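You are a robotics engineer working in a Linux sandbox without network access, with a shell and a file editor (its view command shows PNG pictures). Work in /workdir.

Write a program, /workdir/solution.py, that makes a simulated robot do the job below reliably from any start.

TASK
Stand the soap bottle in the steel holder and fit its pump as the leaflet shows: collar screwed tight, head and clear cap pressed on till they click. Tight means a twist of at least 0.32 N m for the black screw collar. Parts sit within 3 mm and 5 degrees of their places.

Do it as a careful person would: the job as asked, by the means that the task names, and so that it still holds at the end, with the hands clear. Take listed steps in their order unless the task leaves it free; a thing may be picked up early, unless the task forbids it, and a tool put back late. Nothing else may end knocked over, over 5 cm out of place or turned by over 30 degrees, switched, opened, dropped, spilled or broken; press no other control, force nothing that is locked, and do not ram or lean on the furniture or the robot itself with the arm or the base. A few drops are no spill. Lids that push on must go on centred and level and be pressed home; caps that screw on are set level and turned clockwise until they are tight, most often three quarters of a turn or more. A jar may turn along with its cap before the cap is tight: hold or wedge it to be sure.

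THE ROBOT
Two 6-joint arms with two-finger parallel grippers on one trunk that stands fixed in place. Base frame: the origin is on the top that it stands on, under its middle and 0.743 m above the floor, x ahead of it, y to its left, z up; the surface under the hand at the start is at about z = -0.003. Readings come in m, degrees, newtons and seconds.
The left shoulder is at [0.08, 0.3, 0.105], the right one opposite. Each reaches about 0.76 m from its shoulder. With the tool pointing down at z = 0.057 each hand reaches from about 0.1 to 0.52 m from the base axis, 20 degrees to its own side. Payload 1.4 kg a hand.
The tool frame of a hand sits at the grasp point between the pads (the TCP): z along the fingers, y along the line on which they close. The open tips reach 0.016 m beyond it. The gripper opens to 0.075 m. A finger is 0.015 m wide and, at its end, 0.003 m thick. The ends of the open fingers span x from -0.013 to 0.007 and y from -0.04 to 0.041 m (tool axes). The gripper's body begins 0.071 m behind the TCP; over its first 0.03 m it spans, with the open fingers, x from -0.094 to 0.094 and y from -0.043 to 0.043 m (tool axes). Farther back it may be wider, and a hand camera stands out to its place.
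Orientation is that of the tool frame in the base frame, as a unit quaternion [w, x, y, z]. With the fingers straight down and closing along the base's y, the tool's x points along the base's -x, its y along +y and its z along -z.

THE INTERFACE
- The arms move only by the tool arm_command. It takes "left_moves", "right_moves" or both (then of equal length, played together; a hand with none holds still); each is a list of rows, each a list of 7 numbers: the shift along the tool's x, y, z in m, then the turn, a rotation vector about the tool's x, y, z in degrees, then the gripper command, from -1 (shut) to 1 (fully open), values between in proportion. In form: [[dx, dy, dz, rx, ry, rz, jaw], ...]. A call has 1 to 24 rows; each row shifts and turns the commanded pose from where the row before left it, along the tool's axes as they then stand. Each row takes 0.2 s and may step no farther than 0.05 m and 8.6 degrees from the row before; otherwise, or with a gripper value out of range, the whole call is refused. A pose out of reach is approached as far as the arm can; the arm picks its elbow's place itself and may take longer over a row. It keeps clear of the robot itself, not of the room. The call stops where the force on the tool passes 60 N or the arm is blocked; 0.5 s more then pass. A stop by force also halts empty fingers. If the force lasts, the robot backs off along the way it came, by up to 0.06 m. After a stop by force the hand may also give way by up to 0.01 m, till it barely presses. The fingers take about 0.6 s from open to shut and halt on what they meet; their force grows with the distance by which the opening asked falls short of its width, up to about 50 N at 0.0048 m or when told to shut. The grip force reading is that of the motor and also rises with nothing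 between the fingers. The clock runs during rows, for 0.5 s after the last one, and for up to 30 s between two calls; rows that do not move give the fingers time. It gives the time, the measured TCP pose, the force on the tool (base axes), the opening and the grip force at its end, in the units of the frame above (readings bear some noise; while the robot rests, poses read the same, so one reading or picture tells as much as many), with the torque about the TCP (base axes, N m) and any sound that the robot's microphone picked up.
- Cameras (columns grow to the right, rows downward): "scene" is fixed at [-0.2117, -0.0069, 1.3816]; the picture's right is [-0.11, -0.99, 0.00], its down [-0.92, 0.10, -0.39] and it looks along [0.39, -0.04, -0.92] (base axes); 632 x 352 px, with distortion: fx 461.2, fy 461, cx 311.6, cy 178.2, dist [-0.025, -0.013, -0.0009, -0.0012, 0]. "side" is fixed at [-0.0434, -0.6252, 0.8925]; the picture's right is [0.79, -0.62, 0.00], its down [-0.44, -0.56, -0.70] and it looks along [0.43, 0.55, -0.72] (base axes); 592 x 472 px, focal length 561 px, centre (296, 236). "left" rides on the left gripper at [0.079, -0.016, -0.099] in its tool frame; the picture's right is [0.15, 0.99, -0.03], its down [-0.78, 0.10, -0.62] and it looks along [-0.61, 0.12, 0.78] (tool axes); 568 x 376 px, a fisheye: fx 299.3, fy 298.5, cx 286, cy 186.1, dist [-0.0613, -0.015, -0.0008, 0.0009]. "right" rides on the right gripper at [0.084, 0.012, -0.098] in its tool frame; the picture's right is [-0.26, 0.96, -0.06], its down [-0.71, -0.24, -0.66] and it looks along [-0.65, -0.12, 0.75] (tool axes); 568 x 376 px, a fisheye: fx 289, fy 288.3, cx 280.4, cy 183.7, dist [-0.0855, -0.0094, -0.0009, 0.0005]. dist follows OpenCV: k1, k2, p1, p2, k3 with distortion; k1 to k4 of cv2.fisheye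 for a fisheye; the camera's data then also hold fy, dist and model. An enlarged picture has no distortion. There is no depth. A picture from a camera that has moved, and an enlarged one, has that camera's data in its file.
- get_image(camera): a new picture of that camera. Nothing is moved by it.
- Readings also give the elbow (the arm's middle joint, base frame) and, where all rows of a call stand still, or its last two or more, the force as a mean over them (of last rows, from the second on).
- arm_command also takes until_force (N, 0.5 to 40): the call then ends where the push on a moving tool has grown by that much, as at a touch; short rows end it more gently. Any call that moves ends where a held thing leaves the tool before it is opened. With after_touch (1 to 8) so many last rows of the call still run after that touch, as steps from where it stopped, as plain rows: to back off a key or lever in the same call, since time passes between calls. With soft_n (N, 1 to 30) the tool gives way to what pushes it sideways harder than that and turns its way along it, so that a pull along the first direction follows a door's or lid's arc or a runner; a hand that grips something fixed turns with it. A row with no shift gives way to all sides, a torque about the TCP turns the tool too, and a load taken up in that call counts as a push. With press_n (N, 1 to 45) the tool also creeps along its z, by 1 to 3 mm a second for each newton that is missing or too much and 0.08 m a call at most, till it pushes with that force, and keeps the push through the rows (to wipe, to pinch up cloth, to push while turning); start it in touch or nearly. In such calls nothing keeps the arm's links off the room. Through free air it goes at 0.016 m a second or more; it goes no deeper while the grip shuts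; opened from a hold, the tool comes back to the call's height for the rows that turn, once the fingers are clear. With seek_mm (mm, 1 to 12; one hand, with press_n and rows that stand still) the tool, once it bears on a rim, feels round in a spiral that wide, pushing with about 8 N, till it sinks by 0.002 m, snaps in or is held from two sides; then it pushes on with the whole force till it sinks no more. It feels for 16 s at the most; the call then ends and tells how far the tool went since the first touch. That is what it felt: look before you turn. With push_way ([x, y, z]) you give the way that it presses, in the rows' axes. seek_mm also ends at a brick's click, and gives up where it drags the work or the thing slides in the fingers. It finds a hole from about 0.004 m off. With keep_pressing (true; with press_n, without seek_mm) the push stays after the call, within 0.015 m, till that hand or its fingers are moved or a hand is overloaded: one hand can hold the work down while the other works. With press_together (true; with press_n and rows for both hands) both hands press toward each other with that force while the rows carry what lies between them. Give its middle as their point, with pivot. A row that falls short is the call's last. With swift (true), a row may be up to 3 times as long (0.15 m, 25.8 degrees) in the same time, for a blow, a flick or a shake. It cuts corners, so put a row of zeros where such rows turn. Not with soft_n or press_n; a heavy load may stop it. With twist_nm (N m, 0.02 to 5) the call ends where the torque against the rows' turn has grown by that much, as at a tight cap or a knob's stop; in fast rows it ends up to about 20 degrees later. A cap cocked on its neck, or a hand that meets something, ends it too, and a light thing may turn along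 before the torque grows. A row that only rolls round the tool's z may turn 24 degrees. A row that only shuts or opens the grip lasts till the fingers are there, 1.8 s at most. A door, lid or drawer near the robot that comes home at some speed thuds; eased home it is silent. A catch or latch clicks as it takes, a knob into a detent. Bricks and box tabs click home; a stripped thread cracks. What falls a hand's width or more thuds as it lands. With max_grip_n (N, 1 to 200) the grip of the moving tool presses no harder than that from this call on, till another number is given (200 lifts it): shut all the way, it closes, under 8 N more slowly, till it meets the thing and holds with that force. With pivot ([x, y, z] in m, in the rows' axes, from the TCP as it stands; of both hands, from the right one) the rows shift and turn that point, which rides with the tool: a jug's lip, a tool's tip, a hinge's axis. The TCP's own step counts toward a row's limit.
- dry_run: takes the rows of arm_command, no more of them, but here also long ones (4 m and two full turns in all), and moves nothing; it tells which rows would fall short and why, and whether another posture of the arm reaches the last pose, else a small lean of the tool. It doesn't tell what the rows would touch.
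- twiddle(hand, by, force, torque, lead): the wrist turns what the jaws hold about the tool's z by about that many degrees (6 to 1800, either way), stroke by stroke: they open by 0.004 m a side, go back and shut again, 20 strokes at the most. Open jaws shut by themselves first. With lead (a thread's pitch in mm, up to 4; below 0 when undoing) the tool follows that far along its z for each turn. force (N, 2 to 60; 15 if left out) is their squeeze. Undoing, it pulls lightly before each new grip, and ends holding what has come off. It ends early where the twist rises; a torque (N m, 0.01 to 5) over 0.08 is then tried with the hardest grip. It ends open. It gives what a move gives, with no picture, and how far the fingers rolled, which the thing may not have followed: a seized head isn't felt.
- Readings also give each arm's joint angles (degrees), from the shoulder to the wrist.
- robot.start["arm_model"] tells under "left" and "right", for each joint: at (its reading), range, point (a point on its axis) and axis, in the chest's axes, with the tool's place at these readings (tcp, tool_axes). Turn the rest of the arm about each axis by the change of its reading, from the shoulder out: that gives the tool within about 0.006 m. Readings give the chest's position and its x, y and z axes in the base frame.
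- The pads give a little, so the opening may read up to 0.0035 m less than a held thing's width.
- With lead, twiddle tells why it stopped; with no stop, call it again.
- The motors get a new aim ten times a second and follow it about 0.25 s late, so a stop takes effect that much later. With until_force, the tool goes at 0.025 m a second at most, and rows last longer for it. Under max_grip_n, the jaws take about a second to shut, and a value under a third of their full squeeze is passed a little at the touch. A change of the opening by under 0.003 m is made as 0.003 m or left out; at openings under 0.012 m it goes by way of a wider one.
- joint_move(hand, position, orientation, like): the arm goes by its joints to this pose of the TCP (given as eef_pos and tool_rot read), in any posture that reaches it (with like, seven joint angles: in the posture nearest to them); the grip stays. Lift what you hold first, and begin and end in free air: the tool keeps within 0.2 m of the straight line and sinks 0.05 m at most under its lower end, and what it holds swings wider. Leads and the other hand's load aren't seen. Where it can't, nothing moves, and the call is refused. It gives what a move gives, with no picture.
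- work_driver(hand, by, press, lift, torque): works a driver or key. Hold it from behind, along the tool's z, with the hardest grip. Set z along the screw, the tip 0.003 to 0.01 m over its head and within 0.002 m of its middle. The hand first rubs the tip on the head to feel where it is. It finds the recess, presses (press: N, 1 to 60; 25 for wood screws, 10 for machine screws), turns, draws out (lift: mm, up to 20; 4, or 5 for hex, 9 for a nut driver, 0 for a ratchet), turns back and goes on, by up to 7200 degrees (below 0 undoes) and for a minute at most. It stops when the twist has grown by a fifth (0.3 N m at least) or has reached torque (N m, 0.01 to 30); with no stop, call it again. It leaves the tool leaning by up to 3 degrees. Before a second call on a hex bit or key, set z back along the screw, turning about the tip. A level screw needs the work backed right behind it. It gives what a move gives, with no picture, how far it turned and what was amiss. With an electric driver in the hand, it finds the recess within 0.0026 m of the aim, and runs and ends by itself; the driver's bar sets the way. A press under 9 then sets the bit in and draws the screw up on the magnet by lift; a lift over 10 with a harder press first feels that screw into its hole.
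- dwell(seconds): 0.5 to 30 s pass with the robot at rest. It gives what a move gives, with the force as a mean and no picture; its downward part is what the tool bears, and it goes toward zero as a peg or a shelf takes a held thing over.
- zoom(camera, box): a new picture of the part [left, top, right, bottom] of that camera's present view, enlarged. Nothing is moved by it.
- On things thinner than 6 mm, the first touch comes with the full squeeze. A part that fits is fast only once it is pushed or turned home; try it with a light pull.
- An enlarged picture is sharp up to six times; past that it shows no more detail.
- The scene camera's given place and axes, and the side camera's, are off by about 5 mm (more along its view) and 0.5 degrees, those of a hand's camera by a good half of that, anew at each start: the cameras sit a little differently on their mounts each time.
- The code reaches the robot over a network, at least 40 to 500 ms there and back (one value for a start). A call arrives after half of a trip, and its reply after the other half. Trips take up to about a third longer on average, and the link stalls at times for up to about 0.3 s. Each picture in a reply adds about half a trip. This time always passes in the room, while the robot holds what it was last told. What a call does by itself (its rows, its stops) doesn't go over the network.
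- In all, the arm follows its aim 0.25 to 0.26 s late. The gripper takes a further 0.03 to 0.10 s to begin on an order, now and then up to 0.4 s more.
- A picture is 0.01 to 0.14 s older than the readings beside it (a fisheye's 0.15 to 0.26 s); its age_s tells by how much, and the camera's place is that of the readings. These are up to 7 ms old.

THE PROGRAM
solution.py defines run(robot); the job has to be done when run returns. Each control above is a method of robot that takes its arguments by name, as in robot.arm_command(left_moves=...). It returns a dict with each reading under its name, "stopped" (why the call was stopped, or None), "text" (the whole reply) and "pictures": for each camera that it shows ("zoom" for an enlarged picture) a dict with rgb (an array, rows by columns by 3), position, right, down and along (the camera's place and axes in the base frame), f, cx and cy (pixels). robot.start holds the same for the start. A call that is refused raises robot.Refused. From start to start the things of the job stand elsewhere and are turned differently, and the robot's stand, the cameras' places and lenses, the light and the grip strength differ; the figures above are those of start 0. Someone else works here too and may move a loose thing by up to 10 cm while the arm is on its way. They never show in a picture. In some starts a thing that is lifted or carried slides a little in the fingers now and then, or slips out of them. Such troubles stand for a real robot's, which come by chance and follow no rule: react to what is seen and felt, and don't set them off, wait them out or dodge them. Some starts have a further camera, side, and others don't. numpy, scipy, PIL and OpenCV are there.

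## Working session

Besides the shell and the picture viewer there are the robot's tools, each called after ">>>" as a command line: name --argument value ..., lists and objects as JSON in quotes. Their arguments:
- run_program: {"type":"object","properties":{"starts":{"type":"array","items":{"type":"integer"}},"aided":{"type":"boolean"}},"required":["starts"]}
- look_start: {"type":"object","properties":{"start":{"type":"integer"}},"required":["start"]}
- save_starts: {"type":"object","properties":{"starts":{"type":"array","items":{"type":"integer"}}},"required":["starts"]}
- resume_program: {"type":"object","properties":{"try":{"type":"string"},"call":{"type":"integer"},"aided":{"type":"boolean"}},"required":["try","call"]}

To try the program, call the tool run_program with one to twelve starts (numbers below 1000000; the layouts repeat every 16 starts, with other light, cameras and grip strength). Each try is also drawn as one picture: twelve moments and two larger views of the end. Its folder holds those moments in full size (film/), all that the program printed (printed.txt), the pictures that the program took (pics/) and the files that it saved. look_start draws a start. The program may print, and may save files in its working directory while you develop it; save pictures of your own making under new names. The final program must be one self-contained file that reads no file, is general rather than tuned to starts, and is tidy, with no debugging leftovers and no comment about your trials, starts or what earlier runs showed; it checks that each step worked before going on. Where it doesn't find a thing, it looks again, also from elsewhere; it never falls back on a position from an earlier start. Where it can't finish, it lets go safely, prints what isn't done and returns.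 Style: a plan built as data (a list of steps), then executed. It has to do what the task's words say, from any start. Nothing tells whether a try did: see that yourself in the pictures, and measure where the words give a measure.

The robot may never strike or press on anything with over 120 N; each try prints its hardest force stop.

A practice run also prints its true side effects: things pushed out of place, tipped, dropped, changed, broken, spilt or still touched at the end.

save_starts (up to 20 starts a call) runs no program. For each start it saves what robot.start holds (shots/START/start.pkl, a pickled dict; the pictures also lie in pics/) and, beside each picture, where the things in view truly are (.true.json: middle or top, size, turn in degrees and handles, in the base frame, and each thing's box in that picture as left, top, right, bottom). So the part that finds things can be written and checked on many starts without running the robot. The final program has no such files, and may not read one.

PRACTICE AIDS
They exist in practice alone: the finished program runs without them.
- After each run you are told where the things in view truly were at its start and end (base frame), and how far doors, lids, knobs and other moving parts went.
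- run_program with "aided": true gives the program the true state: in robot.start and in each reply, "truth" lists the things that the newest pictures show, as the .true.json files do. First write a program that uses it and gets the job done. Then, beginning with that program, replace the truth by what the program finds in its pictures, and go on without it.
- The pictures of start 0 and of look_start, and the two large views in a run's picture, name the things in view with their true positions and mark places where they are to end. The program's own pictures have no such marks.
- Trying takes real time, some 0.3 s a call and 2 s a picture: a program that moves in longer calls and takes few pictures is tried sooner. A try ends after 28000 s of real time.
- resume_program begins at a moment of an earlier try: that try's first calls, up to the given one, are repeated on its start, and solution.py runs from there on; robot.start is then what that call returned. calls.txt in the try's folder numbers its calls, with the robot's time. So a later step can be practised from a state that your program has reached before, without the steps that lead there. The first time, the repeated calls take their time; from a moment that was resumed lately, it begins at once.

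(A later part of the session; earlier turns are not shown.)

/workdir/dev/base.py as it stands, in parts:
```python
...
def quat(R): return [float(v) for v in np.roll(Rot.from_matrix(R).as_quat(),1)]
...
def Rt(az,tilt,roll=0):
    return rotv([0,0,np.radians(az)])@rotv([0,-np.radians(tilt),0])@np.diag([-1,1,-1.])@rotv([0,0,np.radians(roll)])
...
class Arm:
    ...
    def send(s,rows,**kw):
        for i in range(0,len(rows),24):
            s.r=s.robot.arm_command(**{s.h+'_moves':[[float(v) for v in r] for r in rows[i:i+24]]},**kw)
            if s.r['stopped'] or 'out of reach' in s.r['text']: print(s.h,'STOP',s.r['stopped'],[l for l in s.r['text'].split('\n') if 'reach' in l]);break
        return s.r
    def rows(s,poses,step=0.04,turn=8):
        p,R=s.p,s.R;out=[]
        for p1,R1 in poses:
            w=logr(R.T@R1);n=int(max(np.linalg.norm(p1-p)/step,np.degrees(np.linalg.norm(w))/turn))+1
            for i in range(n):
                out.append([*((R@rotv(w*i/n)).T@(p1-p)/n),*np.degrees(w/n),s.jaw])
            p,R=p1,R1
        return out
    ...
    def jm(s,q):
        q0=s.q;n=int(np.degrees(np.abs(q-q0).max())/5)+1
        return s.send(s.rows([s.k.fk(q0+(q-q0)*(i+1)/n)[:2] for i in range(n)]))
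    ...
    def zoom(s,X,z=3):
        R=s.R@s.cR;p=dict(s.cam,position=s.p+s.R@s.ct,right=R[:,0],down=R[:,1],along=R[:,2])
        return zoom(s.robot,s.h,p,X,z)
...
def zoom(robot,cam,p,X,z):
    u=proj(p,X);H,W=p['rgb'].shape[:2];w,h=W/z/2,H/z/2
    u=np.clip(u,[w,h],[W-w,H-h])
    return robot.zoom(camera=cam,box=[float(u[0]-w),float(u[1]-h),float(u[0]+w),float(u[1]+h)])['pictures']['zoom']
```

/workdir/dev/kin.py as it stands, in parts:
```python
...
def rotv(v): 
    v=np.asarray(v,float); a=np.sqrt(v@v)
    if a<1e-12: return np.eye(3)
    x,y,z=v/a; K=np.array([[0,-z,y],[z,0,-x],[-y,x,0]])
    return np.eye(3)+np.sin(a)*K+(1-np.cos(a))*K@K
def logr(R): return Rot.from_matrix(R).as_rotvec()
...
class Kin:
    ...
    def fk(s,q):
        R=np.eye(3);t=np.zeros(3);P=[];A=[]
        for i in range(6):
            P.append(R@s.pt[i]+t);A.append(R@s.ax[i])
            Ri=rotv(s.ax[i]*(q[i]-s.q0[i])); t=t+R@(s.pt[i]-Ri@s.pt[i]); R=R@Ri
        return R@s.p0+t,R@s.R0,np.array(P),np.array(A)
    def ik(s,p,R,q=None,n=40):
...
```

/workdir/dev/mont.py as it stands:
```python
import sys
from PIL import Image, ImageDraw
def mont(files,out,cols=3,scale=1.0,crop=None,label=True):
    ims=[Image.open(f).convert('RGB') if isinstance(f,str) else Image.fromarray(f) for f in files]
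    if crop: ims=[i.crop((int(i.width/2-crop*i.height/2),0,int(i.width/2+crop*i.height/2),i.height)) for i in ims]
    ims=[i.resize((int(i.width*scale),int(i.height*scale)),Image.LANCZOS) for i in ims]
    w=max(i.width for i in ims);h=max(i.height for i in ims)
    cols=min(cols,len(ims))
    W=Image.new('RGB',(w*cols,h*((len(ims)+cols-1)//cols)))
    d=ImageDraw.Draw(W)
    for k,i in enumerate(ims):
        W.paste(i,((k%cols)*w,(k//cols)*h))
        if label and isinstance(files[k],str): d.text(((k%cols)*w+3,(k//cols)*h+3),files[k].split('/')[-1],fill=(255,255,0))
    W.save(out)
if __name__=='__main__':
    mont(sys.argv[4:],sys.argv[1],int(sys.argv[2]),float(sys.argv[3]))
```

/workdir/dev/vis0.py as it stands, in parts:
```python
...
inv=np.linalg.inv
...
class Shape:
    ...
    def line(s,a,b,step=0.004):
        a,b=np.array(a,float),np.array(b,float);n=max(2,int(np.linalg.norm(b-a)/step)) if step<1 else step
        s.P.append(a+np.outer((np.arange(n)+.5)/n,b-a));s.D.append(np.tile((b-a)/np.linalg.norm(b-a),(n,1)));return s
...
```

```bash
cd /workdir
cat > dev/x3.py <<'EOF'
def pose(p=(0,0,0),R=np.eye(3)):
    T=np.eye(4);T[:3,:3]=R;T[:3,3]=p;return T
def run(robot):
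    A={h:Arm(robot,h) for h in ('left','right')}
    D=[];a=A['right'];aim=[pose(a.p,a.R)];send=a.send
    def s2(rows,**kw):
        for r in rows: aim[0]=aim[0]@pose(r[:3],rotv(np.radians(r[3:6])))
        r=send(rows,**kw);D.append(dict(tag=tag,aim=aim[0].copy(),r=r));return r
    a.send=s2;tag='init'
    for h,b in A.items():
        b.line(b.p+[0,0,0.02]); b.line(b.p+[-0.02,0,0.08],Rt(0,20)); b.jm(np.radians([-45 if h=='left' else 10,-25,75,70,90,0]))
    rng=np.random.default_rng(0);q0=np.radians([50,12,75,75,90,0])
    def to(q,n=1,still=0):
        qa=a.k.ik(aim[0][:3,3],aim[0][:3,:3],a.q)[0];T=aim[0];rows=[]
        for i in range(n):
            T1=pose(*a.k.fk(qa+(q-qa)*(i+1)/n)[:2]);E=np.linalg.inv(T)@T1;T=T1
            rows.append([*E[:3,3],*np.degrees(logr(E[:3,:3])),1])
        a.send(rows+[[0,0,0,0,0,0,1]]*still)
    a.jm(q0)
    for i in range(8):
        tag='big';to(q0+rng.normal(size=6)*0.06,5)
        tag='still';a.send([[0,0,0,0,0,0,1]]*3)
    for i in range(6):
        tag='slow';to(q0+rng.normal(size=6)*0.03,12,2)
    tag='x';to(q0,5)
    for x in [*range(0,12),*range(12,-8,-1)]:
        tag='ramp';to(q0+np.radians(0.15)*x*np.array([1,1,1,2,2,2]),1,2)
    for i in range(5):
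        p,R=a.k.fk(q0+rng.normal(size=6)*(0.06 if i<2 else 0.003))[:2]
        a.r=robot.joint_move(hand='right',position=list(p),orientation=quat(R));aim[0]=pose(p,R);D.append(dict(tag='jm',aim=aim[0].copy(),r=a.r))
    P=[]
    for h,b in A.items():
        for jaw in (1,-0.8):
            b.jaw=jaw;Arm.send(b,[[0,0,0,0,0,0,jaw]]);P.append(dict(h=h,r=b.r,pic=b.zoom(b.p,2.2)))
    pickle.dump((robot.start,D,P),open('data.pkl','wb'))
EOF
cat dev/kin.py dev/base.py dev/x3.py > solution.py
```

```text
(no output)
```

>>> run_program --starts '[10,5,7,9]'

```text
start 10: the program ran to its end; ended at 100 s after 75 calls; force stops 0; side effects: none; picture: runs/006_start10/film.png
truly, at the start (base frame, m): steel holder middle [0.256, -0.018, 0.006], turned 171.0 degrees; hand soap bottle middle [0.358, 0.14, 0.05], turned -110.0 degrees; foaming pump middle [0.348, 0.202, 0.07], turned -2.0 degrees; black screw collar middle [0.325, -0.275, 0.011], turned 64.0 degrees; white pump head middle [0.266, -0.172, 0.008], turned -69.0 degrees; clear cap middle [0.223, -0.261, 0.016], turned 108.0 degrees; pump leaflet middle [0.517, -0.305, 0.121], turned -88.0 degrees; bottle board middle [0.306, 0.167, 0.044], turned -88.0 degrees; cap board middle [0.264, -0.235, -0.006], turned -71.0 degrees
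truly, at the end (base frame, m): steel holder middle [0.256, -0.018, 0.006], turned 171.0 degrees; hand soap bottle middle [0.358, 0.14, 0.05], turned -110.0 degrees; foaming pump middle [0.348, 0.202, 0.07], turned -2.0 degrees; black screw collar middle [0.325, -0.275, 0.011], turned 64.0 degrees; white pump head middle [0.266, -0.172, 0.008], turned -69.0 degrees; clear cap middle [0.223, -0.261, 0.016], turned 108.0 degrees; cap board middle [0.264, -0.235, -0.006], turned -71.0 degrees; bottle board middle [0.306, 0.167, 0.044], turned -88.0 degrees; pump leaflet middle [0.517, -0.305, 0.121], turned -88.0 degrees

start 5: the program ran to its end; ended at 106 s after 75 calls; force stops 0; side effects: none; picture: runs/006_start5/film.png
truly, at the start (base frame, m): steel holder middle [0.269, -0.022, 0.01], turned -45.0 degrees; hand soap bottle middle [0.317, 0.114, 0.055], turned 4.0 degrees; foaming pump middle [0.371, 0.209, 0.075], turned -115.0 degrees; black screw collar middle [0.221, -0.213, 0.015], turned -38.0 degrees; white pump head middle [0.294, -0.299, 0.012], turned 9.0 degrees; clear cap middle [0.317, -0.22, 0.021], turned -17.0 degrees; pump leaflet middle [0.509, -0.394, 0.131], turned -82.0 degrees; bottle board middle [0.325, 0.178, 0.049], turned -93.0 degrees; cap board middle [0.271, -0.274, -0.002], turned -100.0 degrees
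truly, at the end (base frame, m): steel holder middle [0.269, -0.022, 0.01], turned -45.0 degrees; hand soap bottle middle [0.317, 0.114, 0.055], turned 4.0 degrees; foaming pump middle [0.371, 0.209, 0.075], turned -115.0 degrees; black screw collar middle [0.221, -0.213, 0.015], turned -38.0 degrees; white pump head middle [0.294, -0.299, 0.012], turned 9.0 degrees; clear cap middle [0.317, -0.22, 0.021], turned -17.0 degrees; bottle board middle [0.325, 0.178, 0.049], turned -93.0 degrees; cap board middle [0.271, -0.274, -0.002], turned -100.0 degrees

start 7: the program ran to its end; ended at 103 s after 75 calls; force stops 0; side effects: none; picture: runs/006_start7/film.png
truly, at the start (base frame, m): steel holder middle [0.361, -0.139, 0.013], turned 38.0 degrees; hand soap bottle middle [0.356, 0.115, 0.056], turned 127.0 degrees; foaming pump middle [0.351, 0.181, 0.075], turned -14.0 degrees; black screw collar middle [0.34, -0.281, 0.018], turned 177.0 degrees; white pump head middle [0.428, -0.333, 0.008], turned -151.0 degrees; clear cap middle [0.249, -0.304, 0.024], turned -20.0 degrees; cap board middle [0.318, -0.336, 0.002], turned -84.0 degrees; bottle board middle [0.317, 0.141, 0.05], turned -77.0 degrees; pump leaflet middle [0.556, -0.378, 0.123], turned -86.0 degrees
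truly, at the end (base frame, m): steel holder middle [0.361, -0.139, 0.013], turned 38.0 degrees; hand soap bottle middle [0.356, 0.115, 0.056], turned 127.0 degrees; foaming pump middle [0.351, 0.181, 0.075], turned -14.0 degrees; black screw collar middle [0.34, -0.281, 0.018], turned 177.0 degrees; white pump head middle [0.428, -0.333, 0.008], turned -151.0 degrees; clear cap middle [0.249, -0.304, 0.024], turned -20.0 degrees; bottle board middle [0.317, 0.141, 0.05], turned -77.0 degrees; cap board middle [0.318, -0.336, 0.002], turned -84.0 degrees; pump leaflet middle [0.556, -0.378, 0.123], turned -86.0 degrees

start 9: the program ran to its end; ended at 105 s after 75 calls; force stops 0; side effects: none; picture: runs/006_start9/film.png
truly, at the start (base frame, m): steel holder middle [0.286, -0.126, 0.012], turned 142.0 degrees; hand soap bottle middle [0.22, 0.036, 0.057], turned -141.0 degrees; foaming pump middle [0.326, 0.066, 0.077], turned 89.0 degrees; black screw collar middle [0.175, -0.284, 0.017], turned -109.0 degrees; white pump head middle [0.239, -0.34, 0.015], turned -2.0 degrees; clear cap middle [0.312, -0.385, 0.015], turned 96.0 degrees; pump leaflet middle [0.48, -0.461, 0.134], turned -96.0 degrees; cap board middle [0.209, -0.351, 0.0], turned -90.0 degrees; bottle board middle [0.278, 0.04, 0.051], turned -100.0 degrees
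truly, at the end (base frame, m): steel holder middle [0.286, -0.126, 0.012], turned 142.0 degrees; hand soap bottle middle [0.22, 0.036, 0.057], turned -141.0 degrees; foaming pump middle [0.326, 0.066, 0.077], turned 89.0 degrees; black screw collar middle [0.175, -0.284, 0.017], turned -109.0 degrees; white pump head middle [0.239, -0.34, 0.015], turned -2.0 degrees; clear cap middle [0.312, -0.385, 0.015], turned 96.0 degrees; bottle board middle [0.278, 0.04, 0.051], turned -100.0 degrees; cap board middle [0.209, -0.351, 0.0], turned -90.0 degrees
```

```bash
cd /workdir; cat > dev/t.py <<'EOF'
import sys,pickle; sys.path.insert(0,'dev')
from vis0 import *
from mont import mont
np.set_printoptions(precision=2,suppress=True,linewidth=190)
def mat(q): return Rot.from_quat(np.roll(q,-1)).as_matrix()
ims=[]
for s in (10,5,7,9):
    st,D,P=pickle.load(open(f'runs/006_start{s}/data.pkl','rb'));k=Kin(st,'right');h='right'
    E=[];TA=[];tags=[];Q=[];DP=[]
    for d in D:
        r=d['r'];q=k.ik(np.array(r[h+'_eef_pos']),mat(r[h+'_tool_rot']),np.radians(np.array(r[h+'_joint angles'])[J]))[0]
        qa=k.ik(d['aim'][:3,3],d['aim'][:3,:3],q)[0];p,R,Pt,A=k.fk(q);tau=np.cross(A,p-Pt)@r[h+'_wrist_force']+A@r[h+'_ft_torque']
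        E.append(q-qa);TA.append(tau);tags.append(d['tag']);Q.append(q);DP.append((p-d['aim'][:3,3])*1000)
    E=np.array(E);TA=np.array(TA);tags=np.array(tags);DP=np.array(DP)
    m=tags!='jm';kp=(E*TA)[m].sum(0)/(E*E)[m].sum(0);print(s,'kp',kp,'res',(TA-E*kp)[m].std(0))
    for t in ('big','still','slow','ramp','jm'): print('  ',t,np.degrees(np.abs(E[tags==t]).mean(0)),np.degrees((E[tags==t]).mean(0)),np.abs(DP[tags==t]).mean(0))
    if s==5:
        for i in np.where(tags=='ramp')[0]: print(np.degrees(Q[i])-[50,12,75,75,90,0],np.degrees(E[i]),TA[i])
        for i in np.where(tags=='jm')[0]: print('jm',np.degrees(E[i]),TA[i],DP[i],D[i]['r']['clock'])
    if s in (10,5): ims+=[p['pic']['rgb'] for p in P]; print([(p['pic']['f'],p['r'][p['h']+'_opening']) for p in P])
mont(ims,'v/a.png',4,0.8)
EOF
python3 dev/t.py
```

```text
10 kp [44.72 16.01 50.99 21.62 -4.51  7.13] res [0.17 0.5  0.92 0.77 0.13 0.05]
   big [0.26 0.58 0.43 0.67 0.38 0.42] [-0.16  0.09 -0.13  0.06  0.02 -0.25] [2.87 2.75 3.4 ]
   still [0.28 0.57 0.44 0.65 0.38 0.44] [-0.17  0.1  -0.14  0.07  0.   -0.25] [2.9  2.75 3.4 ]
   slow [0.35 0.73 0.45 0.55 0.43 0.4 ] [0.15 0.18 0.01 0.17 0.21 0.16] [2.02 2.64 2.73]
   ramp [0.25 0.71 0.38 0.63 0.48 0.48] [ 0.1   0.65 -0.37  0.36  0.03  0.06] [1.89 1.79 3.83]
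   jm [0.18 0.69 0.48 0.54 0.32 0.47] [-0.1   0.04 -0.05 -0.44  0.23  0.18] [3.57 2.59 2.5 ]
[(573.9, 0.0751), (573.9, 0.0067), (594.6, 0.0751), (594.6, 0.0065)]
5 kp [32.59 15.62 53.26 12.69 -0.66  9.05] res [0.2  0.57 0.94 0.76 0.14 0.06]
   big [0.2  0.59 0.4  0.57 0.56 0.35] [-0.12  0.17  0.02  0.11  0.1  -0.09] [2.79 2.88 3.29]
   still [0.21 0.58 0.38 0.58 0.52 0.34] [-0.11  0.16  0.06  0.09  0.12 -0.07] [2.81 2.86 3.23]
   slow [0.34 0.59 0.43 0.46 0.52 0.49] [ 0.21  0.32 -0.2   0.24  0.09  0.14] [2.07 2.57 1.92]
   ramp [0.28 0.73 0.57 0.57 0.56 0.56] [ 0.18  0.72 -0.56  0.54  0.02  0.06] [1.76 1.69 4.11]
   jm [0.3  0.71 0.36 0.35 0.41 0.41] [-0.2   0.21 -0.02 -0.16 -0.05  0.17] [2.83 1.91 3.65]
[ 0.17  1.54 -0.53  0.03 -0.54 -0.65] [ 0.17  1.54 -0.53  0.03 -0.54 -0.65] [ 0.19  0.81  0.45 -0.21 -0.07 -0.02]
[ 0.28  1.44 -0.48  0.47 -0.14 -0.19] [ 0.13  1.29 -0.63  0.17 -0.44 -0.49] [ 0.01  0.66  0.54 -0.01  0.03 -0.09]
[ 0.34  1.4  -0.45  0.5  -0.1   0.03] [ 0.04  1.1  -0.75 -0.1  -0.7  -0.57] [ 0.11 -0.03 -0.35 -0.36 -0.09 -0.03]
[ 0.46  1.33 -0.4   0.71  0.44  0.69] [ 0.01  0.87 -0.85 -0.19 -0.46 -0.21] [-0.26  0.01 -0.73 -0.81  0.09 -0.08]
[ 0.47  1.37 -0.45  1.4   0.49  0.64] [-0.13  0.76 -1.04  0.19 -0.7  -0.56] [-0.49 -0.12 -0.16 -0.11  0.21 -0.17]
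[0.52 1.29 0.01 1.42 0.84 0.8 ] [-0.23  0.54 -0.73 -0.08 -0.66 -0.69] [-0.31 -0.58 -1.28 -0.89  0.17 -0.14]
[0.56 1.25 0.09 1.65 0.87 0.99] [-0.34  0.35 -0.81 -0.15 -0.93 -0.81] [-0.02 -0.29 -0.99 -0.81 -0.   -0.08]
[0.76 1.34 0.03 2.24 1.15 1.31] [-0.29  0.29 -1.02  0.14 -0.95 -0.79] [-0.35 -0.   -0.16 -0.2   0.09 -0.09]
[0.94 1.31 0.24 2.57 1.47 1.61] [-0.26  0.11 -0.96  0.17 -0.93 -0.79] [-0.11 -0.21  0.13  0.26  0.03 -0.08]
[1.26 1.32 0.24 2.69 2.29 2.09] [-0.09 -0.03 -1.11 -0.01 -0.41 -0.61] [-0.33 -0.19 -0.31 -0.23  0.16 -0.11]
[1.36 1.51 0.43 3.18 2.55 2.44] [-0.14  0.01 -1.07  0.18 -0.45 -0.56] [-0.32 -0.52 -0.56 -0.19  0.13 -0.12]
[1.52 1.56 0.45 3.44 2.69 2.64] [-0.13 -0.09 -1.2   0.14 -0.61 -0.66] [-0.14  0.17 -0.01 -0.2   0.08 -0.11]
[1.7  1.74 0.63 3.6  3.01 3.16] [-0.1  -0.06 -1.17  0.   -0.59 -0.44] [-0.18 -0.23  0.15  0.28  0.05 -0.05]
[1.7  1.71 0.69 3.58 3.01 3.2 ] [ 0.05  0.06 -0.96  0.28 -0.29 -0.1 ] [-0.23 -0.63 -0.98 -0.49  0.11 -0.03]
[1.63 1.82 0.54 3.71 2.95 3.15] [ 0.13  0.32 -0.95  0.7  -0.05  0.15] [ 0.04 -0.19 -0.14  0.01 -0.03 -0.  ]
[1.5  1.59 0.85 3.33 2.81 2.87] [ 0.15  0.23 -0.49  0.62  0.11  0.16] [ 0.41 -0.16 -0.6  -0.46 -0.18  0.1 ]
[1.48 1.7  0.62 3.34 2.86 2.84] [ 0.28  0.5  -0.58  0.94  0.46  0.44] [-0.13 -0.04 -0.33 -0.26  0.12  0.06]
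[1.42 1.68 0.68 2.93 2.64 2.75] [ 0.37  0.63 -0.37  0.83  0.54  0.65] [ 0.03 -0.32 -0.8  -0.51  0.06  0.08]
[1.35 1.6  0.73 2.74 2.46 2.59] [ 0.45  0.7  -0.17  0.94  0.66  0.79] [ 0.13  0.34 -0.15 -0.36 -0.02  0.04]
[1.12 1.72 0.39 2.43 1.87 2.12] [ 0.37  0.97 -0.36  0.93  0.37  0.62] [ 0.05  0.44  0.18 -0.13 -0.02  0.03]
[1.15 1.72 0.21 2.26 1.92 2.13] [ 0.55  1.12 -0.39  1.06  0.72  0.93] [ 0.09  0.55  0.25 -0.15 -0.01  0.11]
[0.94 1.33 0.26 1.6  1.41 1.51] [ 0.49  0.88 -0.19  0.7   0.51  0.61] [ 0.09  0.11 -0.37 -0.4  -0.02  0.08]
[0.87 1.32 0.03 1.57 1.35 1.19] [ 0.57  1.02 -0.27  0.97  0.75  0.59] [ 0.33  0.5   0.3  -0.02 -0.17  0.12]
[0.55 1.2  0.06 1.2  0.84 0.78] [ 0.4   1.05 -0.09  0.9   0.54  0.48] [ 0.12  0.34  0.36  0.16 -0.05  0.18]
[0.5  0.99 0.02 0.68 0.55 0.72] [0.5  0.99 0.02 0.68 0.55 0.72] [ 0.48  0.5  -0.05 -0.4  -0.18  0.12]
[ 0.27  0.73 -0.13  0.37  0.26  0.11] [0.42 0.88 0.02 0.67 0.56 0.41] [ 0.31 -0.12 -1.94 -1.81 -0.16  0.17]
[ 0.18  0.78 -0.18  0.31  0.11 -0.11] [0.48 1.08 0.12 0.91 0.71 0.49] [ 0.12  0.64  0.44  0.03 -0.    0.04]
[ 0.06  0.76 -0.98  0.31 -0.06 -0.25] [ 0.51  1.21 -0.53  1.2   0.84  0.65] [ 0.18  0.89  0.8   0.17 -0.05  0.11]
[-0.21  0.6  -0.77 -0.08 -0.64 -0.59] [ 0.39  1.2  -0.17  1.12  0.56  0.61] [ 0.2   0.92  0.83  0.22 -0.06  0.08]
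[-0.51  0.53 -0.88 -0.42 -1.01 -0.87] [ 0.24  1.28 -0.12  1.08  0.49  0.63] [-0.09  0.91  0.64  0.03  0.03  0.09]
[-0.58  0.11 -1.23 -0.77 -1.36 -1.33] [ 0.32  1.01 -0.33  1.03  0.44  0.47] [ 0.03  0.68  0.2  -0.26 -0.03  0.08]
[-0.75  0.21 -1.4  -0.89 -1.6  -1.61] [ 0.3   1.26 -0.35  1.21  0.5   0.49] [ 0.32  0.67  0.33 -0.08 -0.08  0.1 ]
jm [ 0.23 -0.54 -0.78 -0.15  0.9  -0.6 ] [ 0.02 -0.73 -1.43 -0.84  0.12 -0.08] [2.93 0.54 6.05] 97.7
jm [-0.39 -0.71  0.81  0.46 -0.64  0.31] [-0.27  1.31  3.31  2.46  0.04  0.03] [-3.27 -4.31  0.27] 98.6
jm [-0.38  1.06  0.01 -0.24 -0.27  0.48] [-0.37 -0.09 -1.38 -1.37  0.18  0.03] [ 2.57  1.25 -6.01] 99.5
jm [-0.34  0.71 -0.17 -0.4  -0.05  0.37] [-0.33 -0.2  -1.52 -1.42  0.13  0.06] [ 3.4   1.44 -3.05] 100.3
jm [-0.14  0.52  0.03 -0.49 -0.16  0.28] [-0.14 -0.33 -1.04 -0.87  0.03  0.1 ] [ 1.96  2.   -2.86] 101.2
[(564.4, 0.0749), (564.4, 0.0084), (573.1, 0.0749), (573.1, 0.0084)]
7 kp [51.76 12.92 31.37 16.68 -2.96  7.69] res [0.21 0.56 0.95 0.76 0.16 0.05]
   big [0.32 0.58 0.48 0.49 0.4  0.33] [-0.17  0.2  -0.03  0.01 -0.01 -0.13] [2.55 3.06 3.51]
   still [0.29 0.63 0.47 0.42 0.35 0.32] [-0.13  0.19 -0.07  0.06  0.05 -0.11] [2.49 2.86 3.35]
   slow [0.25 0.75 0.47 0.5  0.41 0.42] [ 0.07  0.3  -0.22  0.32  0.14  0.1 ] [2.27 2.46 2.29]
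   ramp [0.23 0.73 0.63 0.59 0.51 0.47] [ 0.04  0.67 -0.63  0.49 -0.04  0.01] [1.56 1.71 4.07]
   jm [0.24 0.73 0.39 0.46 0.36 0.41] [-0.08  0.18 -0.17 -0.18  0.13  0.24] [2.88 2.43 2.43]
9 kp [37.05 11.85 78.3  10.9  -2.45  7.32] res [0.19 0.54 0.82 0.8  0.14 0.06]
   big [0.21 0.75 0.48 0.5  0.47 0.44] [-0.03  0.05  0.06 -0.03  0.09 -0.25] [2.56 2.83 3.93]
   still [0.2  0.75 0.46 0.51 0.45 0.43] [-0.04  0.02  0.11 -0.06  0.07 -0.23] [2.55 2.79 3.96]
   slow [0.3  0.78 0.55 0.39 0.37 0.4 ] [0.23 0.22 0.01 0.01 0.23 0.03] [2.1  2.38 2.02]
   ramp [0.25 0.6  0.33 0.53 0.4  0.49] [ 0.19  0.42 -0.27  0.28  0.06  0.1 ] [1.64 1.4  4.38]
   jm [0.21 0.65 0.47 0.42 0.31 0.44] [-0.16  0.25 -0.28 -0.13  0.14  0.25] [3.19 2.3  3.  ]
```

View /workdir/v/a.png

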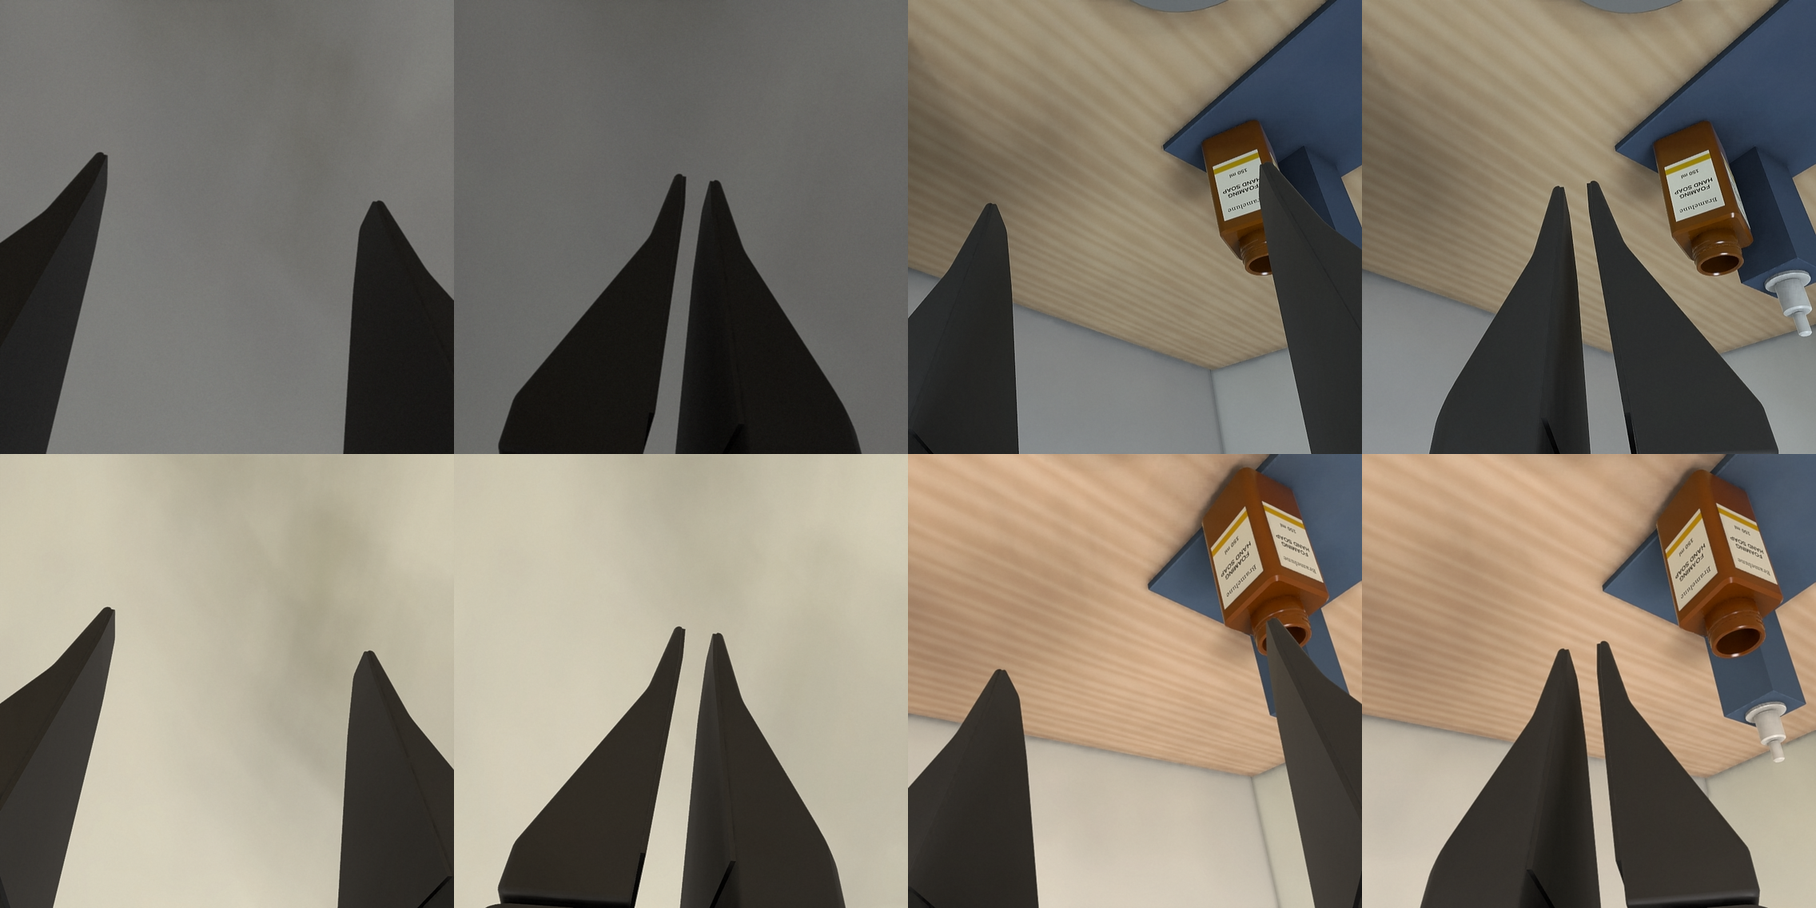

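```bash
cd /workdir; mkdir -p src
cat > build.sh <<'EOF'
#!/bin/sh
# concatenates src/*.py (and any experiment files given) into solution.py
cd /workdir; python3 - "$@" <<'PY'
import sys,glob
parts=[open(f).read().strip('\n') for f in sorted(glob.glob('src/*.py'))]
open('dev/lib.py','w').write('\n\n\n'.join(parts)+'\n')
open('solution.py','w').write('\n\n\n'.join(parts+[open(f).read().strip('\n') for f in sys.argv[1:]])+'\n')
PY
python3 -m py_compile solution.py
EOF
chmod +x build.sh
cat > src/00_head.py <<'EOF'
"""Stands the soap bottle in the steel holder and fits pump, collar, head and clear cap."""
import itertools
import math
from collections import namedtuple

import cv2
import numpy as np
from numpy.linalg import inv, norm
from scipy.spatial import ConvexHull
from scipy.spatial.transform import Rotation

MM = 0.001
DEG = math.pi / 180
UP = np.array([0.0, 0.0, 1.0])


class Setback(Exception):
    """A step did not work; it may be tried again."""
EOF
cat > src/10_geom.py <<'EOF'
# ---------------------------------------------------------------- poses (4 x 4 matrices)

def turn(vector):
    """The pose that turns by a rotation vector."""
    result = np.eye(4)
    result[:3, :3] = cv2.Rodrigues(np.array(vector, float))[0]
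    return result


def shift(x=0.0, y=0.0, z=0.0):
    result = np.eye(4)
    result[:3, 3] = x, y, z
    return result


def turn_x(angle):
    return turn([angle, 0, 0])


def turn_y(angle):
    return turn([0, angle, 0])


def turn_z(angle):
    return turn([0, 0, angle])


def place(pose):
    return pose[:3, 3].copy()


def axis(pose, index=2):
    return pose[:3, index].copy()


def at(point, pose):
    """The orientation of a pose, put at a point."""
    result = pose.copy()
    result[:3, 3] = point
    return result


def apply(pose, points):
    return np.asarray(points) @ pose[:3, :3].T + pose[:3, 3]


def from_steps(steps):
    """The pose for three shifts and a rotation vector."""
    return at(steps[:3], turn(steps[3:6]))


def to_steps(pose):
    return np.r_[pose[:3, 3], Rotation.from_matrix(pose[:3, :3]).as_rotvec()]


def about(point, rotation):
    """A rotation carried out about a point."""
    return shift(*point) @ rotation @ shift(*-np.asarray(point))


def unit(vectors):
    return vectors / (norm(vectors, axis=-1, keepdims=True) + 1e-12)


def angle_between(a, b):
    return math.atan2(norm(np.cross(a, b)), np.dot(a, b))


def align(a, b):
    """The smallest rotation that takes direction a to direction b."""
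    normal = np.cross(a, b)
    if norm(normal) < 1e-9:
        normal = np.cross(a, np.roll(a, 1) + [0.1, 0.2, 0.4])
    return turn(unit(normal) * angle_between(a, b))


def heading(vector):
    return math.atan2(vector[1], vector[0])


def wrap(angle, period=2 * math.pi):
    return (angle + period / 2) % period - period / 2


def straight(start, end, step, step_angle=6 * DEG):
    """Poses along the straight way from start (left out) to end."""
    rotation = to_steps(inv(start) @ end)[3:]
    way = place(end) - place(start)
    count = int(max(norm(way) / step, norm(rotation) / step_angle)) + 1
    return [at(place(start) + way * part, start @ turn(rotation * part))
            for part in np.arange(1, count + 1) / count]


def hand_pose(point, facing, lean=0.0, roll=0.0):
    """A tool pose: fingers down, then leant so that they point toward the heading `facing`."""
    return at(point, turn_z(facing) @ turn_y(math.pi - lean) @ turn_z(roll))
EOF
cat > src/20_arm.py <<'EOF'
# ---------------------------------------------------------------- arms

class Chain:
    """Kinematics of one arm. Joints: base, shoulder, elbow, wrist pitch, wrist swing, roll."""

    SHOULDER, UPPER, FORE, FORE_RISE, WRIST = 0.02, 0.264, 0.245, 0.06, 0.074
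    TOOL = shift(0.1663, 0, -0.044) @ turn_y(90 * DEG)
    LOW = np.array([-145, -88, -88, -88, -88, -118]) * DEG
    HIGH = np.array([145, 118, 85, 88, 88, 118]) * DEG

    def __init__(self, start, name):
        points = np.array(start["arm_model"][name]["point"]) + start["chest position"]
        self.base = np.r_[points[0, :2], points[1, 2]]

    def frames(self, q):
        """The poses of shoulder, elbow, wrist, hand and tool."""
        shoulder = at(self.base, turn_z(q[0])) @ at([self.SHOULDER, 0, 0], turn_y(q[1]))
        elbow = shoulder @ at([0, 0, self.UPPER], turn_y(q[2]))
        wrist = elbow @ at([self.FORE, 0, self.FORE_RISE], turn_y(q[3]))
        hand = wrist @ at([self.WRIST, 0, 0], turn_z(q[4]))
        return shoulder, elbow, wrist, hand, hand @ turn_x(q[5]) @ self.TOOL

    def tool(self, q):
        return self.frames(q)[-1]

    def joints(self, tool):
        """The joint angles for a tool pose, limits aside, or None if it is too far."""
        hand = tool @ inv(self.TOOL)
        reach = place(hand) - self.base
        base = heading(reach)
        local = turn_z(-base) @ hand
        swing = math.asin(np.clip(local[1, 0], -1, 1))
        pitch = wrap(math.atan2(-local[2, 0], local[0, 0]) - 1) + 1
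        rolled = turn_z(-swing) @ turn_y(-pitch) @ local
        x = math.hypot(*reach[:2]) - self.SHOULDER - self.WRIST * math.cos(pitch)
        z = reach[2] + self.WRIST * math.sin(pitch)
        fore = math.hypot(self.FORE, self.FORE_RISE)
        cosine = (x * x + z * z - self.UPPER ** 2 - fore ** 2) / (2 * self.UPPER * fore)
        if abs(cosine) > 0.995:
            return None
        bend = math.acos(cosine)
        shoulder = math.atan2(x, z) - math.atan2(fore * math.sin(bend), self.UPPER + fore * cosine)
        elbow = bend - math.atan2(self.FORE, self.FORE_RISE)
        return np.array([base, shoulder, elbow, pitch - shoulder - elbow, swing,
                         math.atan2(rolled[2, 1], rolled[1, 1])])


class Arm:
    """One arm, moved by true tool poses: the joints' offsets and friction are allowed for."""

    SLACK = np.array([0.3, 0.6, 0.45, 0.47, 0.5, 0.5]) * DEG  # how far a joint trails its aim
    WIDEST = 0.075
    ROWS = 24

    def __init__(self, robot, name):
        self.robot, self.name = robot, name
        self.chain = Chain(robot.start, name)
        self.offset = np.zeros(6)
        self.width = self.WIDEST
        self.sounds = []
        self.note(robot.start)
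        self.aim = self.q.copy()
        self.lens = robot.start["pictures"][name]
        self.stated_mount = inv(self.chain.tool(self.q)) @ camera_pose(self.lens)
        self.mount = self.stated_mount.copy()

    def note(self, reply):
        """Takes over the readings of a reply."""
        read = shift(*reply[self.name + "_eef_pos"])
        read[:3, :3] = Rotation.from_quat(np.roll(reply[self.name + "_tool_rot"], -1)).as_matrix()
        self.q = self.chain.joints(read)
        self.opening = reply[self.name + "_opening"]
        self.force = np.array(reply[self.name + "_wrist_force"])
        self.torque = np.array(reply[self.name + "_ft_torque"])
        self.reply = reply

    @property
    def tool(self):
        return self.chain.tool(self.q + self.offset)

    def joints(self, tool, margin=1.0 * DEG):
        """The joint readings at a true tool pose, or None if it is out of reach."""
        q = self.chain.joints(tool)
        if q is None:
            return None
        q -= self.offset
        return q if np.all((q > Chain.LOW + margin) & (q < Chain.HIGH - margin)) else None

    def needed(self, tool):
        q = self.joints(tool, 0.0)
        if q is None:
            raise Setback(f"the {self.name} hand can't reach that far")
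        return q

    def play(self, aims, free=True, **options):
        """Sends joint aims as rows; False if that was cut short. `free`: it ends in free air."""
        jaw = float(np.clip(2 * self.width / self.WIDEST - 1, -1, 1))
        for first in range(0, len(aims), self.ROWS):
            batch = np.clip(aims[first:first + self.ROWS], Chain.LOW, Chain.HIGH)
            poses = [self.chain.tool(q) for q in (self.aim, *batch)]
            steps = [to_steps(inv(a) @ b) for a, b in zip(poses, poses[1:])]
            rows = [[*step[:3].round(6).tolist(), *(step[3:] / DEG).round(4).tolist(), jaw]
                    for step in steps]
            reply = self.robot.arm_command(**{self.name + "_moves": rows}, **options)
            self.note(reply)
            if reply["stopped"] or "out of reach" in reply["text"]:
                self.aim = self.q.copy()
                return False
            self.aim = batch[-1]
        if free:
            self.aim = self.q + np.clip(self.aim - self.q, -1.2 * self.SLACK, 1.2 * self.SLACK)
        return True

    def follow(self, path, **options):
        """Moves through joint readings, each joint aimed ahead by its slack."""
        aims, lead, last = [], self.aim - self.q, self.q
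        for q in path:
            lead = np.clip(lead + 3 * (q - last), -0.85 * self.SLACK, 0.85 * self.SLACK)
            aims.append(q + lead)
            last = q
        return self.play(aims, **options)

    def line(self, tool, step=0.02, **options):
        """Moves straight to a true tool pose, by `step` metres a row."""
        return self.follow([self.needed(pose) for pose in straight(self.tool, tool, step, 4 * DEG)],
                           **options)

    def settle(self, tool, point=(0, 0, 0), within=0.6 * MM, tries=10):
        """Nudges the joints till a point of the tool is where the pose `tool` puts it."""
        goal = self.needed(tool)
        eager = np.full(6, 0.55)
        for _ in range(tries):
            miss = (apply(tool, point) - apply(self.tool, point)) * [1, 1, 0.5]
            if norm(miss) < within and norm(to_steps(inv(self.tool) @ tool)[3:]) < 0.8 * DEG:
                break
            before, error = self.q, goal - self.q
            wanted = np.abs(error) > np.array([0.04, 0.06, 0.06, 0.08, 0.1, 0.25]) * DEG
            self.play([self.q + wanted * (error + np.sign(error) * eager * self.SLACK)])
            stuck = wanted & ((self.q - before) * np.sign(error) < 0.3 * np.abs(error))
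            passed = wanted & ((goal - self.q) * np.sign(error) < -0.05 * DEG)
            eager = np.clip(eager + 0.2 * stuck - 0.2 * passed, 0.3, 1.6)

    def grip(self, width, force=200, free=True):
        self.width = min(width, self.WIDEST)
        self.play([self.aim], free=free, max_grip_n=force)
EOF
cat > src/30_view.py <<'EOF'
# ---------------------------------------------------------------- pictures

def camera_pose(picture):
    pose = shift(*picture["position"])
    axes = np.array([picture["right"], picture["down"], picture["along"]]).T
    pose[:3, :3] = Rotation.from_matrix(axes).as_matrix()
    return pose


def lens_pixels(lens, points):
    """The pixels of points that are given in a camera's own frame."""
    points = np.asarray(points)
    across = norm(points[..., :2], axis=-1) + 1e-12
    if lens.get("model") == "fisheye":
        radius = np.arctan2(across, points[..., 2])
        radius = radius * np.polyval([*lens["dist"][::-1], 1], np.minimum(radius, 1.3) ** 2)
    else:
        radius = across / np.maximum(points[..., 2], 1e-3)
        if "dist" in lens:
            radius = radius * np.polyval([*lens["dist"][1::-1], 1], np.minimum(radius, 1.0) ** 2)
    focal = [lens["f"], lens.get("fy", lens["f"])]
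    return points[..., :2] * (radius / across)[..., None] * focal + [lens["cx"], lens["cy"]]


def zoom_on(robot, name, lens, pose, point, radius):
    """An enlarged picture that holds a ball about a point."""
    middle = apply(inv(pose), point)
    right = unit(np.cross([0, 1, 0], middle))
    down = unit(np.cross(middle, right))
    pixels = lens_pixels(lens, middle + radius * np.array([right, -right, down, -down]))
    size = np.array(lens["rgb"].shape[1::-1])
    low = np.clip(pixels.min(0), 0, size - 30)
    high = np.clip(pixels.max(0), low + 30, size)
    return robot.zoom(camera=name, box=[*low.tolist(), *high.tolist()])["pictures"]["zoom"]
EOF
cat > dev/xlib.py <<'EOF'
import pickle
np.set_printoptions(precision=2,suppress=True,linewidth=170)
LOG=open('log.txt','w')
def log(*a): print(*a,file=LOG,flush=True)
OFF={'left':np.array([-.63,.45,.2,.06,.75,1.3])*DEG,'right':np.array([-1.7,1.2,-.65,2.3,-.6,-.37])*DEG}
MNT={'left':[-5.48,-2.34,5.76,-.45,-.1,.06],'right':[1.25,-3.19,.56,.37,.11,0]}
def arms10(robot):
    now=robot.start; robot.start=pickle.load(open('/workdir/shots/10/start.pkl','rb'))
    A={h:Arm(robot,h) for h in OFF}; robot.start=now
    if 'left_eef_pos' not in now: now=robot.dwell(seconds=0.5)
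    for h,a in A.items():
        a.offset=OFF[h];a.mount=from_steps(np.array(MNT[h])*([MM]*3+[DEG]*3))@a.mount
        a.note(now);a.aim=a.q.copy()
    return A
def jm(a,q,**kw):
    n=1
    while True:
        P=[a.q+(q-a.q)*i/n for i in range(n+1)];T=[a.chain.tool(x) for x in P];S=np.array([to_steps(inv(x)@y) for x,y in zip(T,T[1:])])
        if norm(S[:,:3],axis=1).max()<0.033 and norm(S[:,3:],axis=1).max()<5.5*DEG: break
        n+=1
    if not a.follow(P[1:],**kw): log('CUT',a.reply['text'][-600:])
def go(a,T,**kw): jm(a,a.needed(T),**kw)
def sgn(a): return 1 if a.name=='right' else -1
def park(a,yaw=-45): jm(a,np.array([sgn(a)*yaw,-25,-15,70,0,0])*DEG)
def rise(a):
    a.line(shift(0,0,0.015)@a.tool); a.line(hand_pose(place(a.tool)+[0,0,.08],0,20*DEG))
DATA=[]
def snap(a,X,r,tag,**kw):
    p=zoom_on(a.robot,a.name,a.lens,a.tool@a.mount,X,r);DATA.append(dict(tag=tag,pic=p,T=a.tool@a.mount,tool=a.tool,opening=a.opening,h=a.name,**kw));pickle.dump(DATA,open('data.pkl','wb'))
def eye(a,X,facing,lean,d,roll=0):
    T=hand_pose([0,0,0],facing,lean,roll);C=T@a.mount
    return at(np.array(X)-axis(C)*d-place(C),T)
def truth(robot,cam='scene'):
    return {t['name'].split()[-1] if 'board' not in t['name'] else t['name']:t for t in robot.get_image(camera=cam)['truth']}
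def brief(a,tag=''):
    r=a.reply;ex=[l for l in r['text'].split('\n') if not l.startswith(('left_','right_','chest','clock','left joints','right joints','truth'))]
    log(tag,r['clock'],place(a.tool)*1000,'F',a.force,'T',a.torque,'op',round(a.opening*1000,1),r[a.name+'_gripper_force'],ex or '')
EOF
cat > dev/x4.py <<'EOF'
def run(robot):
    A=arms10(robot);L,R=A['left'],A['right']
    for a in A.values(): rise(a);park(a,0)
    T=truth(robot);rng=np.random.default_rng(0)
    X=np.array([0.25,-0.2,0.12])
    go(L,hand_pose([0.22,0.03,0.22],-62*DEG,52*DEG))
    for f in (-90,0,90):
        go(R,hand_pose(X,f*DEG+10*DEG));snap(L,X+[0,0,.1],0.17,'hand',other=R.tool,q=R.q+R.offset);snap(L,X+[0,0,.03],0.06,'fing',other=R.tool)
    go(R,hand_pose([0.3,-0.1,0.14],40*DEG,10*DEG));T0=R.tool
    for i in range(10):
        G=shift(*rng.normal(size=3)*(0.01 if i<4 else 0.001))@T0
        if i<5:R.line(G)
        e=place(R.tool)-place(G);c=R.reply['clock'];R.settle(G,within=0.4*MM);log(e*1000,(place(R.tool)-place(G))*1000,(R.reply['clock']-c)/.82)
    park(L,0)
    for n,r in (('collar',.028),('head',.022),('cap',.04),('holder',.065)):
        X=np.array(T[n]['centre']);az=heading(X-R.chain.base)
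        for df,lean,d in ((0,0,.2),(70,10,.2),(-70,10,.2),(40,-20,.18)):
            G=eye(R,X,az+df*DEG,lean*DEG,d)
            if R.joints(G) is not None and place(G)[2]>0.06: go(R,G);snap(R,X,r+.005,n)
    park(R,0)
    for n,z,r in (('pump',.12,.035),('bottle',.06,.07)):
        X=np.r_[T[n]['centre'][:2],z];az=heading(X-L.chain.base)
        for df,lean,d in ((0,40,.17),(50,30,.22),(-50,30,.22),(-20,10,.25),(-60,15,.27)):
            G=eye(L,X,az+df*DEG,lean*DEG,d)
            if L.joints(G) is not None and place(G)[2]>0.16: go(L,G);snap(L,X,r+.005,n)
EOF
./build.sh dev/xlib.py dev/x4.py; cd dev; python3 -c "
from lib import *
import pickle
st=pickle.load(open('../shots/10/start.pkl','rb'))
class R: start=st
for h in ('left','right'):
    a=Arm(R,h);print(a.q/DEG,st[h+'_joint angles'],place(a.tool),st[h+'_eef_pos'])
"
```

```text
[ -0.54573135  25.07388695 -13.65750284  79.15052136  -0.57893684
  -0.65745872] [0.5, 25.1, 0.0, 76.4, 79.2, 89.4, 0.6] [0.3973 0.2946 0.1146] [0.3973, 0.2946, 0.1146]
[  0.5901803   26.07823818 -16.07634825  80.90959987   0.46866386
   0.70104385] [0.5, 26.0, 0.0, 74.0, 80.9, 89.5, 0.7] [ 0.3997 -0.2946  0.1191] [0.3997, -0.2946, 0.1191]
```

>>> run_program --starts '[10]' --aided true

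```text
start 10: the program ran to its end; ended at 113 s after 111 calls; force stops 0; side effects: none; picture: runs/007_start10/film.png
truly, at the start (base frame, m): steel holder middle [0.256, -0.018, 0.006], turned 171.0 degrees; hand soap bottle middle [0.358, 0.14, 0.05], turned -110.0 degrees; foaming pump middle [0.348, 0.202, 0.07], turned -2.0 degrees; black screw collar middle [0.325, -0.275, 0.011], turned 64.0 degrees; white pump head middle [0.266, -0.172, 0.008], turned -69.0 degrees; clear cap middle [0.223, -0.261, 0.016], turned 108.0 degrees; pump leaflet middle [0.517, -0.305, 0.121], turned -88.0 degrees; bottle board middle [0.306, 0.167, 0.044], turned -88.0 degrees; cap board middle [0.264, -0.235, -0.006], turned -71.0 degrees
truly, at the end (base frame, m): steel holder middle [0.256, -0.018, 0.006], turned 171.0 degrees; hand soap bottle middle [0.358, 0.14, 0.05], turned -110.0 degrees; foaming pump middle [0.348, 0.202, 0.07], turned -2.0 degrees; black screw collar middle [0.325, -0.275, 0.011], turned 64.0 degrees; white pump head middle [0.266, -0.172, 0.008], turned -69.0 degrees; clear cap middle [0.244, -0.212, 0.017], turned 156.0 degrees; pump leaflet middle [0.517, -0.305, 0.121], turned -88.0 degrees; bottle board middle [0.306, 0.167, 0.044], turned -88.0 degrees; cap board middle [0.264, -0.235, -0.006], turned -71.0 degrees
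```

```bash
cd /workdir; cat runs/007_start10/log.txt; cat > dev/show.py <<'EOF'
import sys,pickle; sys.path.insert(0,'dev')
import numpy as np
from mont import mont
D=pickle.load(open(sys.argv[1]+'/data.pkl','rb'));tags=sys.argv[5:]
def bright(im):
    return (255*np.clip(im/np.percentile(im,99.5),0,1)**0.7).astype(np.uint8)
print([(i,d['tag'],d['pic']['f']) for i,d in enumerate(D) if not tags or d['tag'] in tags])
mont([bright(d['pic']['rgb'][::-1,::-1]) for d in D if not tags or d['tag'] in tags],sys.argv[2],int(sys.argv[3]),float(sys.argv[4]))
EOF
python3 dev/show.py runs/007_start10 v/a.png 6 0.55 hand fing; python3 dev/show.py runs/007_start10 v/b.png 6 0.55 collar head cap holder pump bottle
```

```text
[ 0.92  0.31 -0.77] [ 0.51 -0.26  0.67] 9.268292682926832
[ 0.61 -0.31 -0.32] [-0.18 -0.49 -0.15] 9.390243902439028
[-0.31 -1.78  0.93] [ 0.04 -0.61 -0.08] 9.268292682926832
[1.51 1.95 1.55] [ 0.24 -0.12  0.46] 9.390243902439028
[-0.85  0.09  0.29] [ 0.04 -0.03  0.57] 7.073170731707314
[-1.55  0.29 -0.35] [-0.19 -0.14 -0.34] 4.6341463414634285
[-1.33 -1.72 -0.53] [-0.27  0.04 -0.09] 3.780487804878042
[-1.22  1.75 -0.57] [-0.31 -0.05 -0.17] 0.9756097560975575
[ 0.15 -0.81  0.93] [-0.31  0.08 -0.17] 7.4390243902439135
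[ 1.52  0.64 -1.13] [0.03 0.29 0.39] 4.634146341463412
CUT [0.1805, -0.2391, 0.0719]
right_tool_rot: [0.029, -0.158, 0.987, 0.016]
right_wrist_force: [3.0, 2.1, 0.1]
right_ft_torque: [0.0, -0.07, -0.06]
right_opening: 0.0751
right_gripper_force: 0.0
right_joint angles: [23.8, -24.0, 0.0, 135.0, 65.3, 89.1, 5.7]
right_elbow: [-0.0201, -0.3351, 0.346]
right hand out of reach, approached as far as the arm can: row 2 (row 2: the arm would meet the robot's body; short by 0.007 m and 5.0 degrees)
right joints allow a turn about the tool's z of: [80.0, 0.0]
chest position: [-0.0002, -0.0, 0.105]
chest axes: [[1.0, 0.0, 0.0], [0.0, 1.0, 0.0], [0.0, 0.0, 1.0]]
[(0, 'hand', 413.9), (1, 'fing', 1374.8), (2, 'hand', 413.9), (3, 'fing', 1374.8), (4, 'hand', 413.9), (5, 'fing', 1374.8)]
[(6, 'collar', 1721.0), (7, 'collar', 1523.5), (8, 'head', 2077.0), (9, 'cap', 1232.5), (10, 'cap', 1224.6), (11, 'cap', 1213.1), (12, 'cap', 1092.6), (13, 'holder', 788.8)]
```

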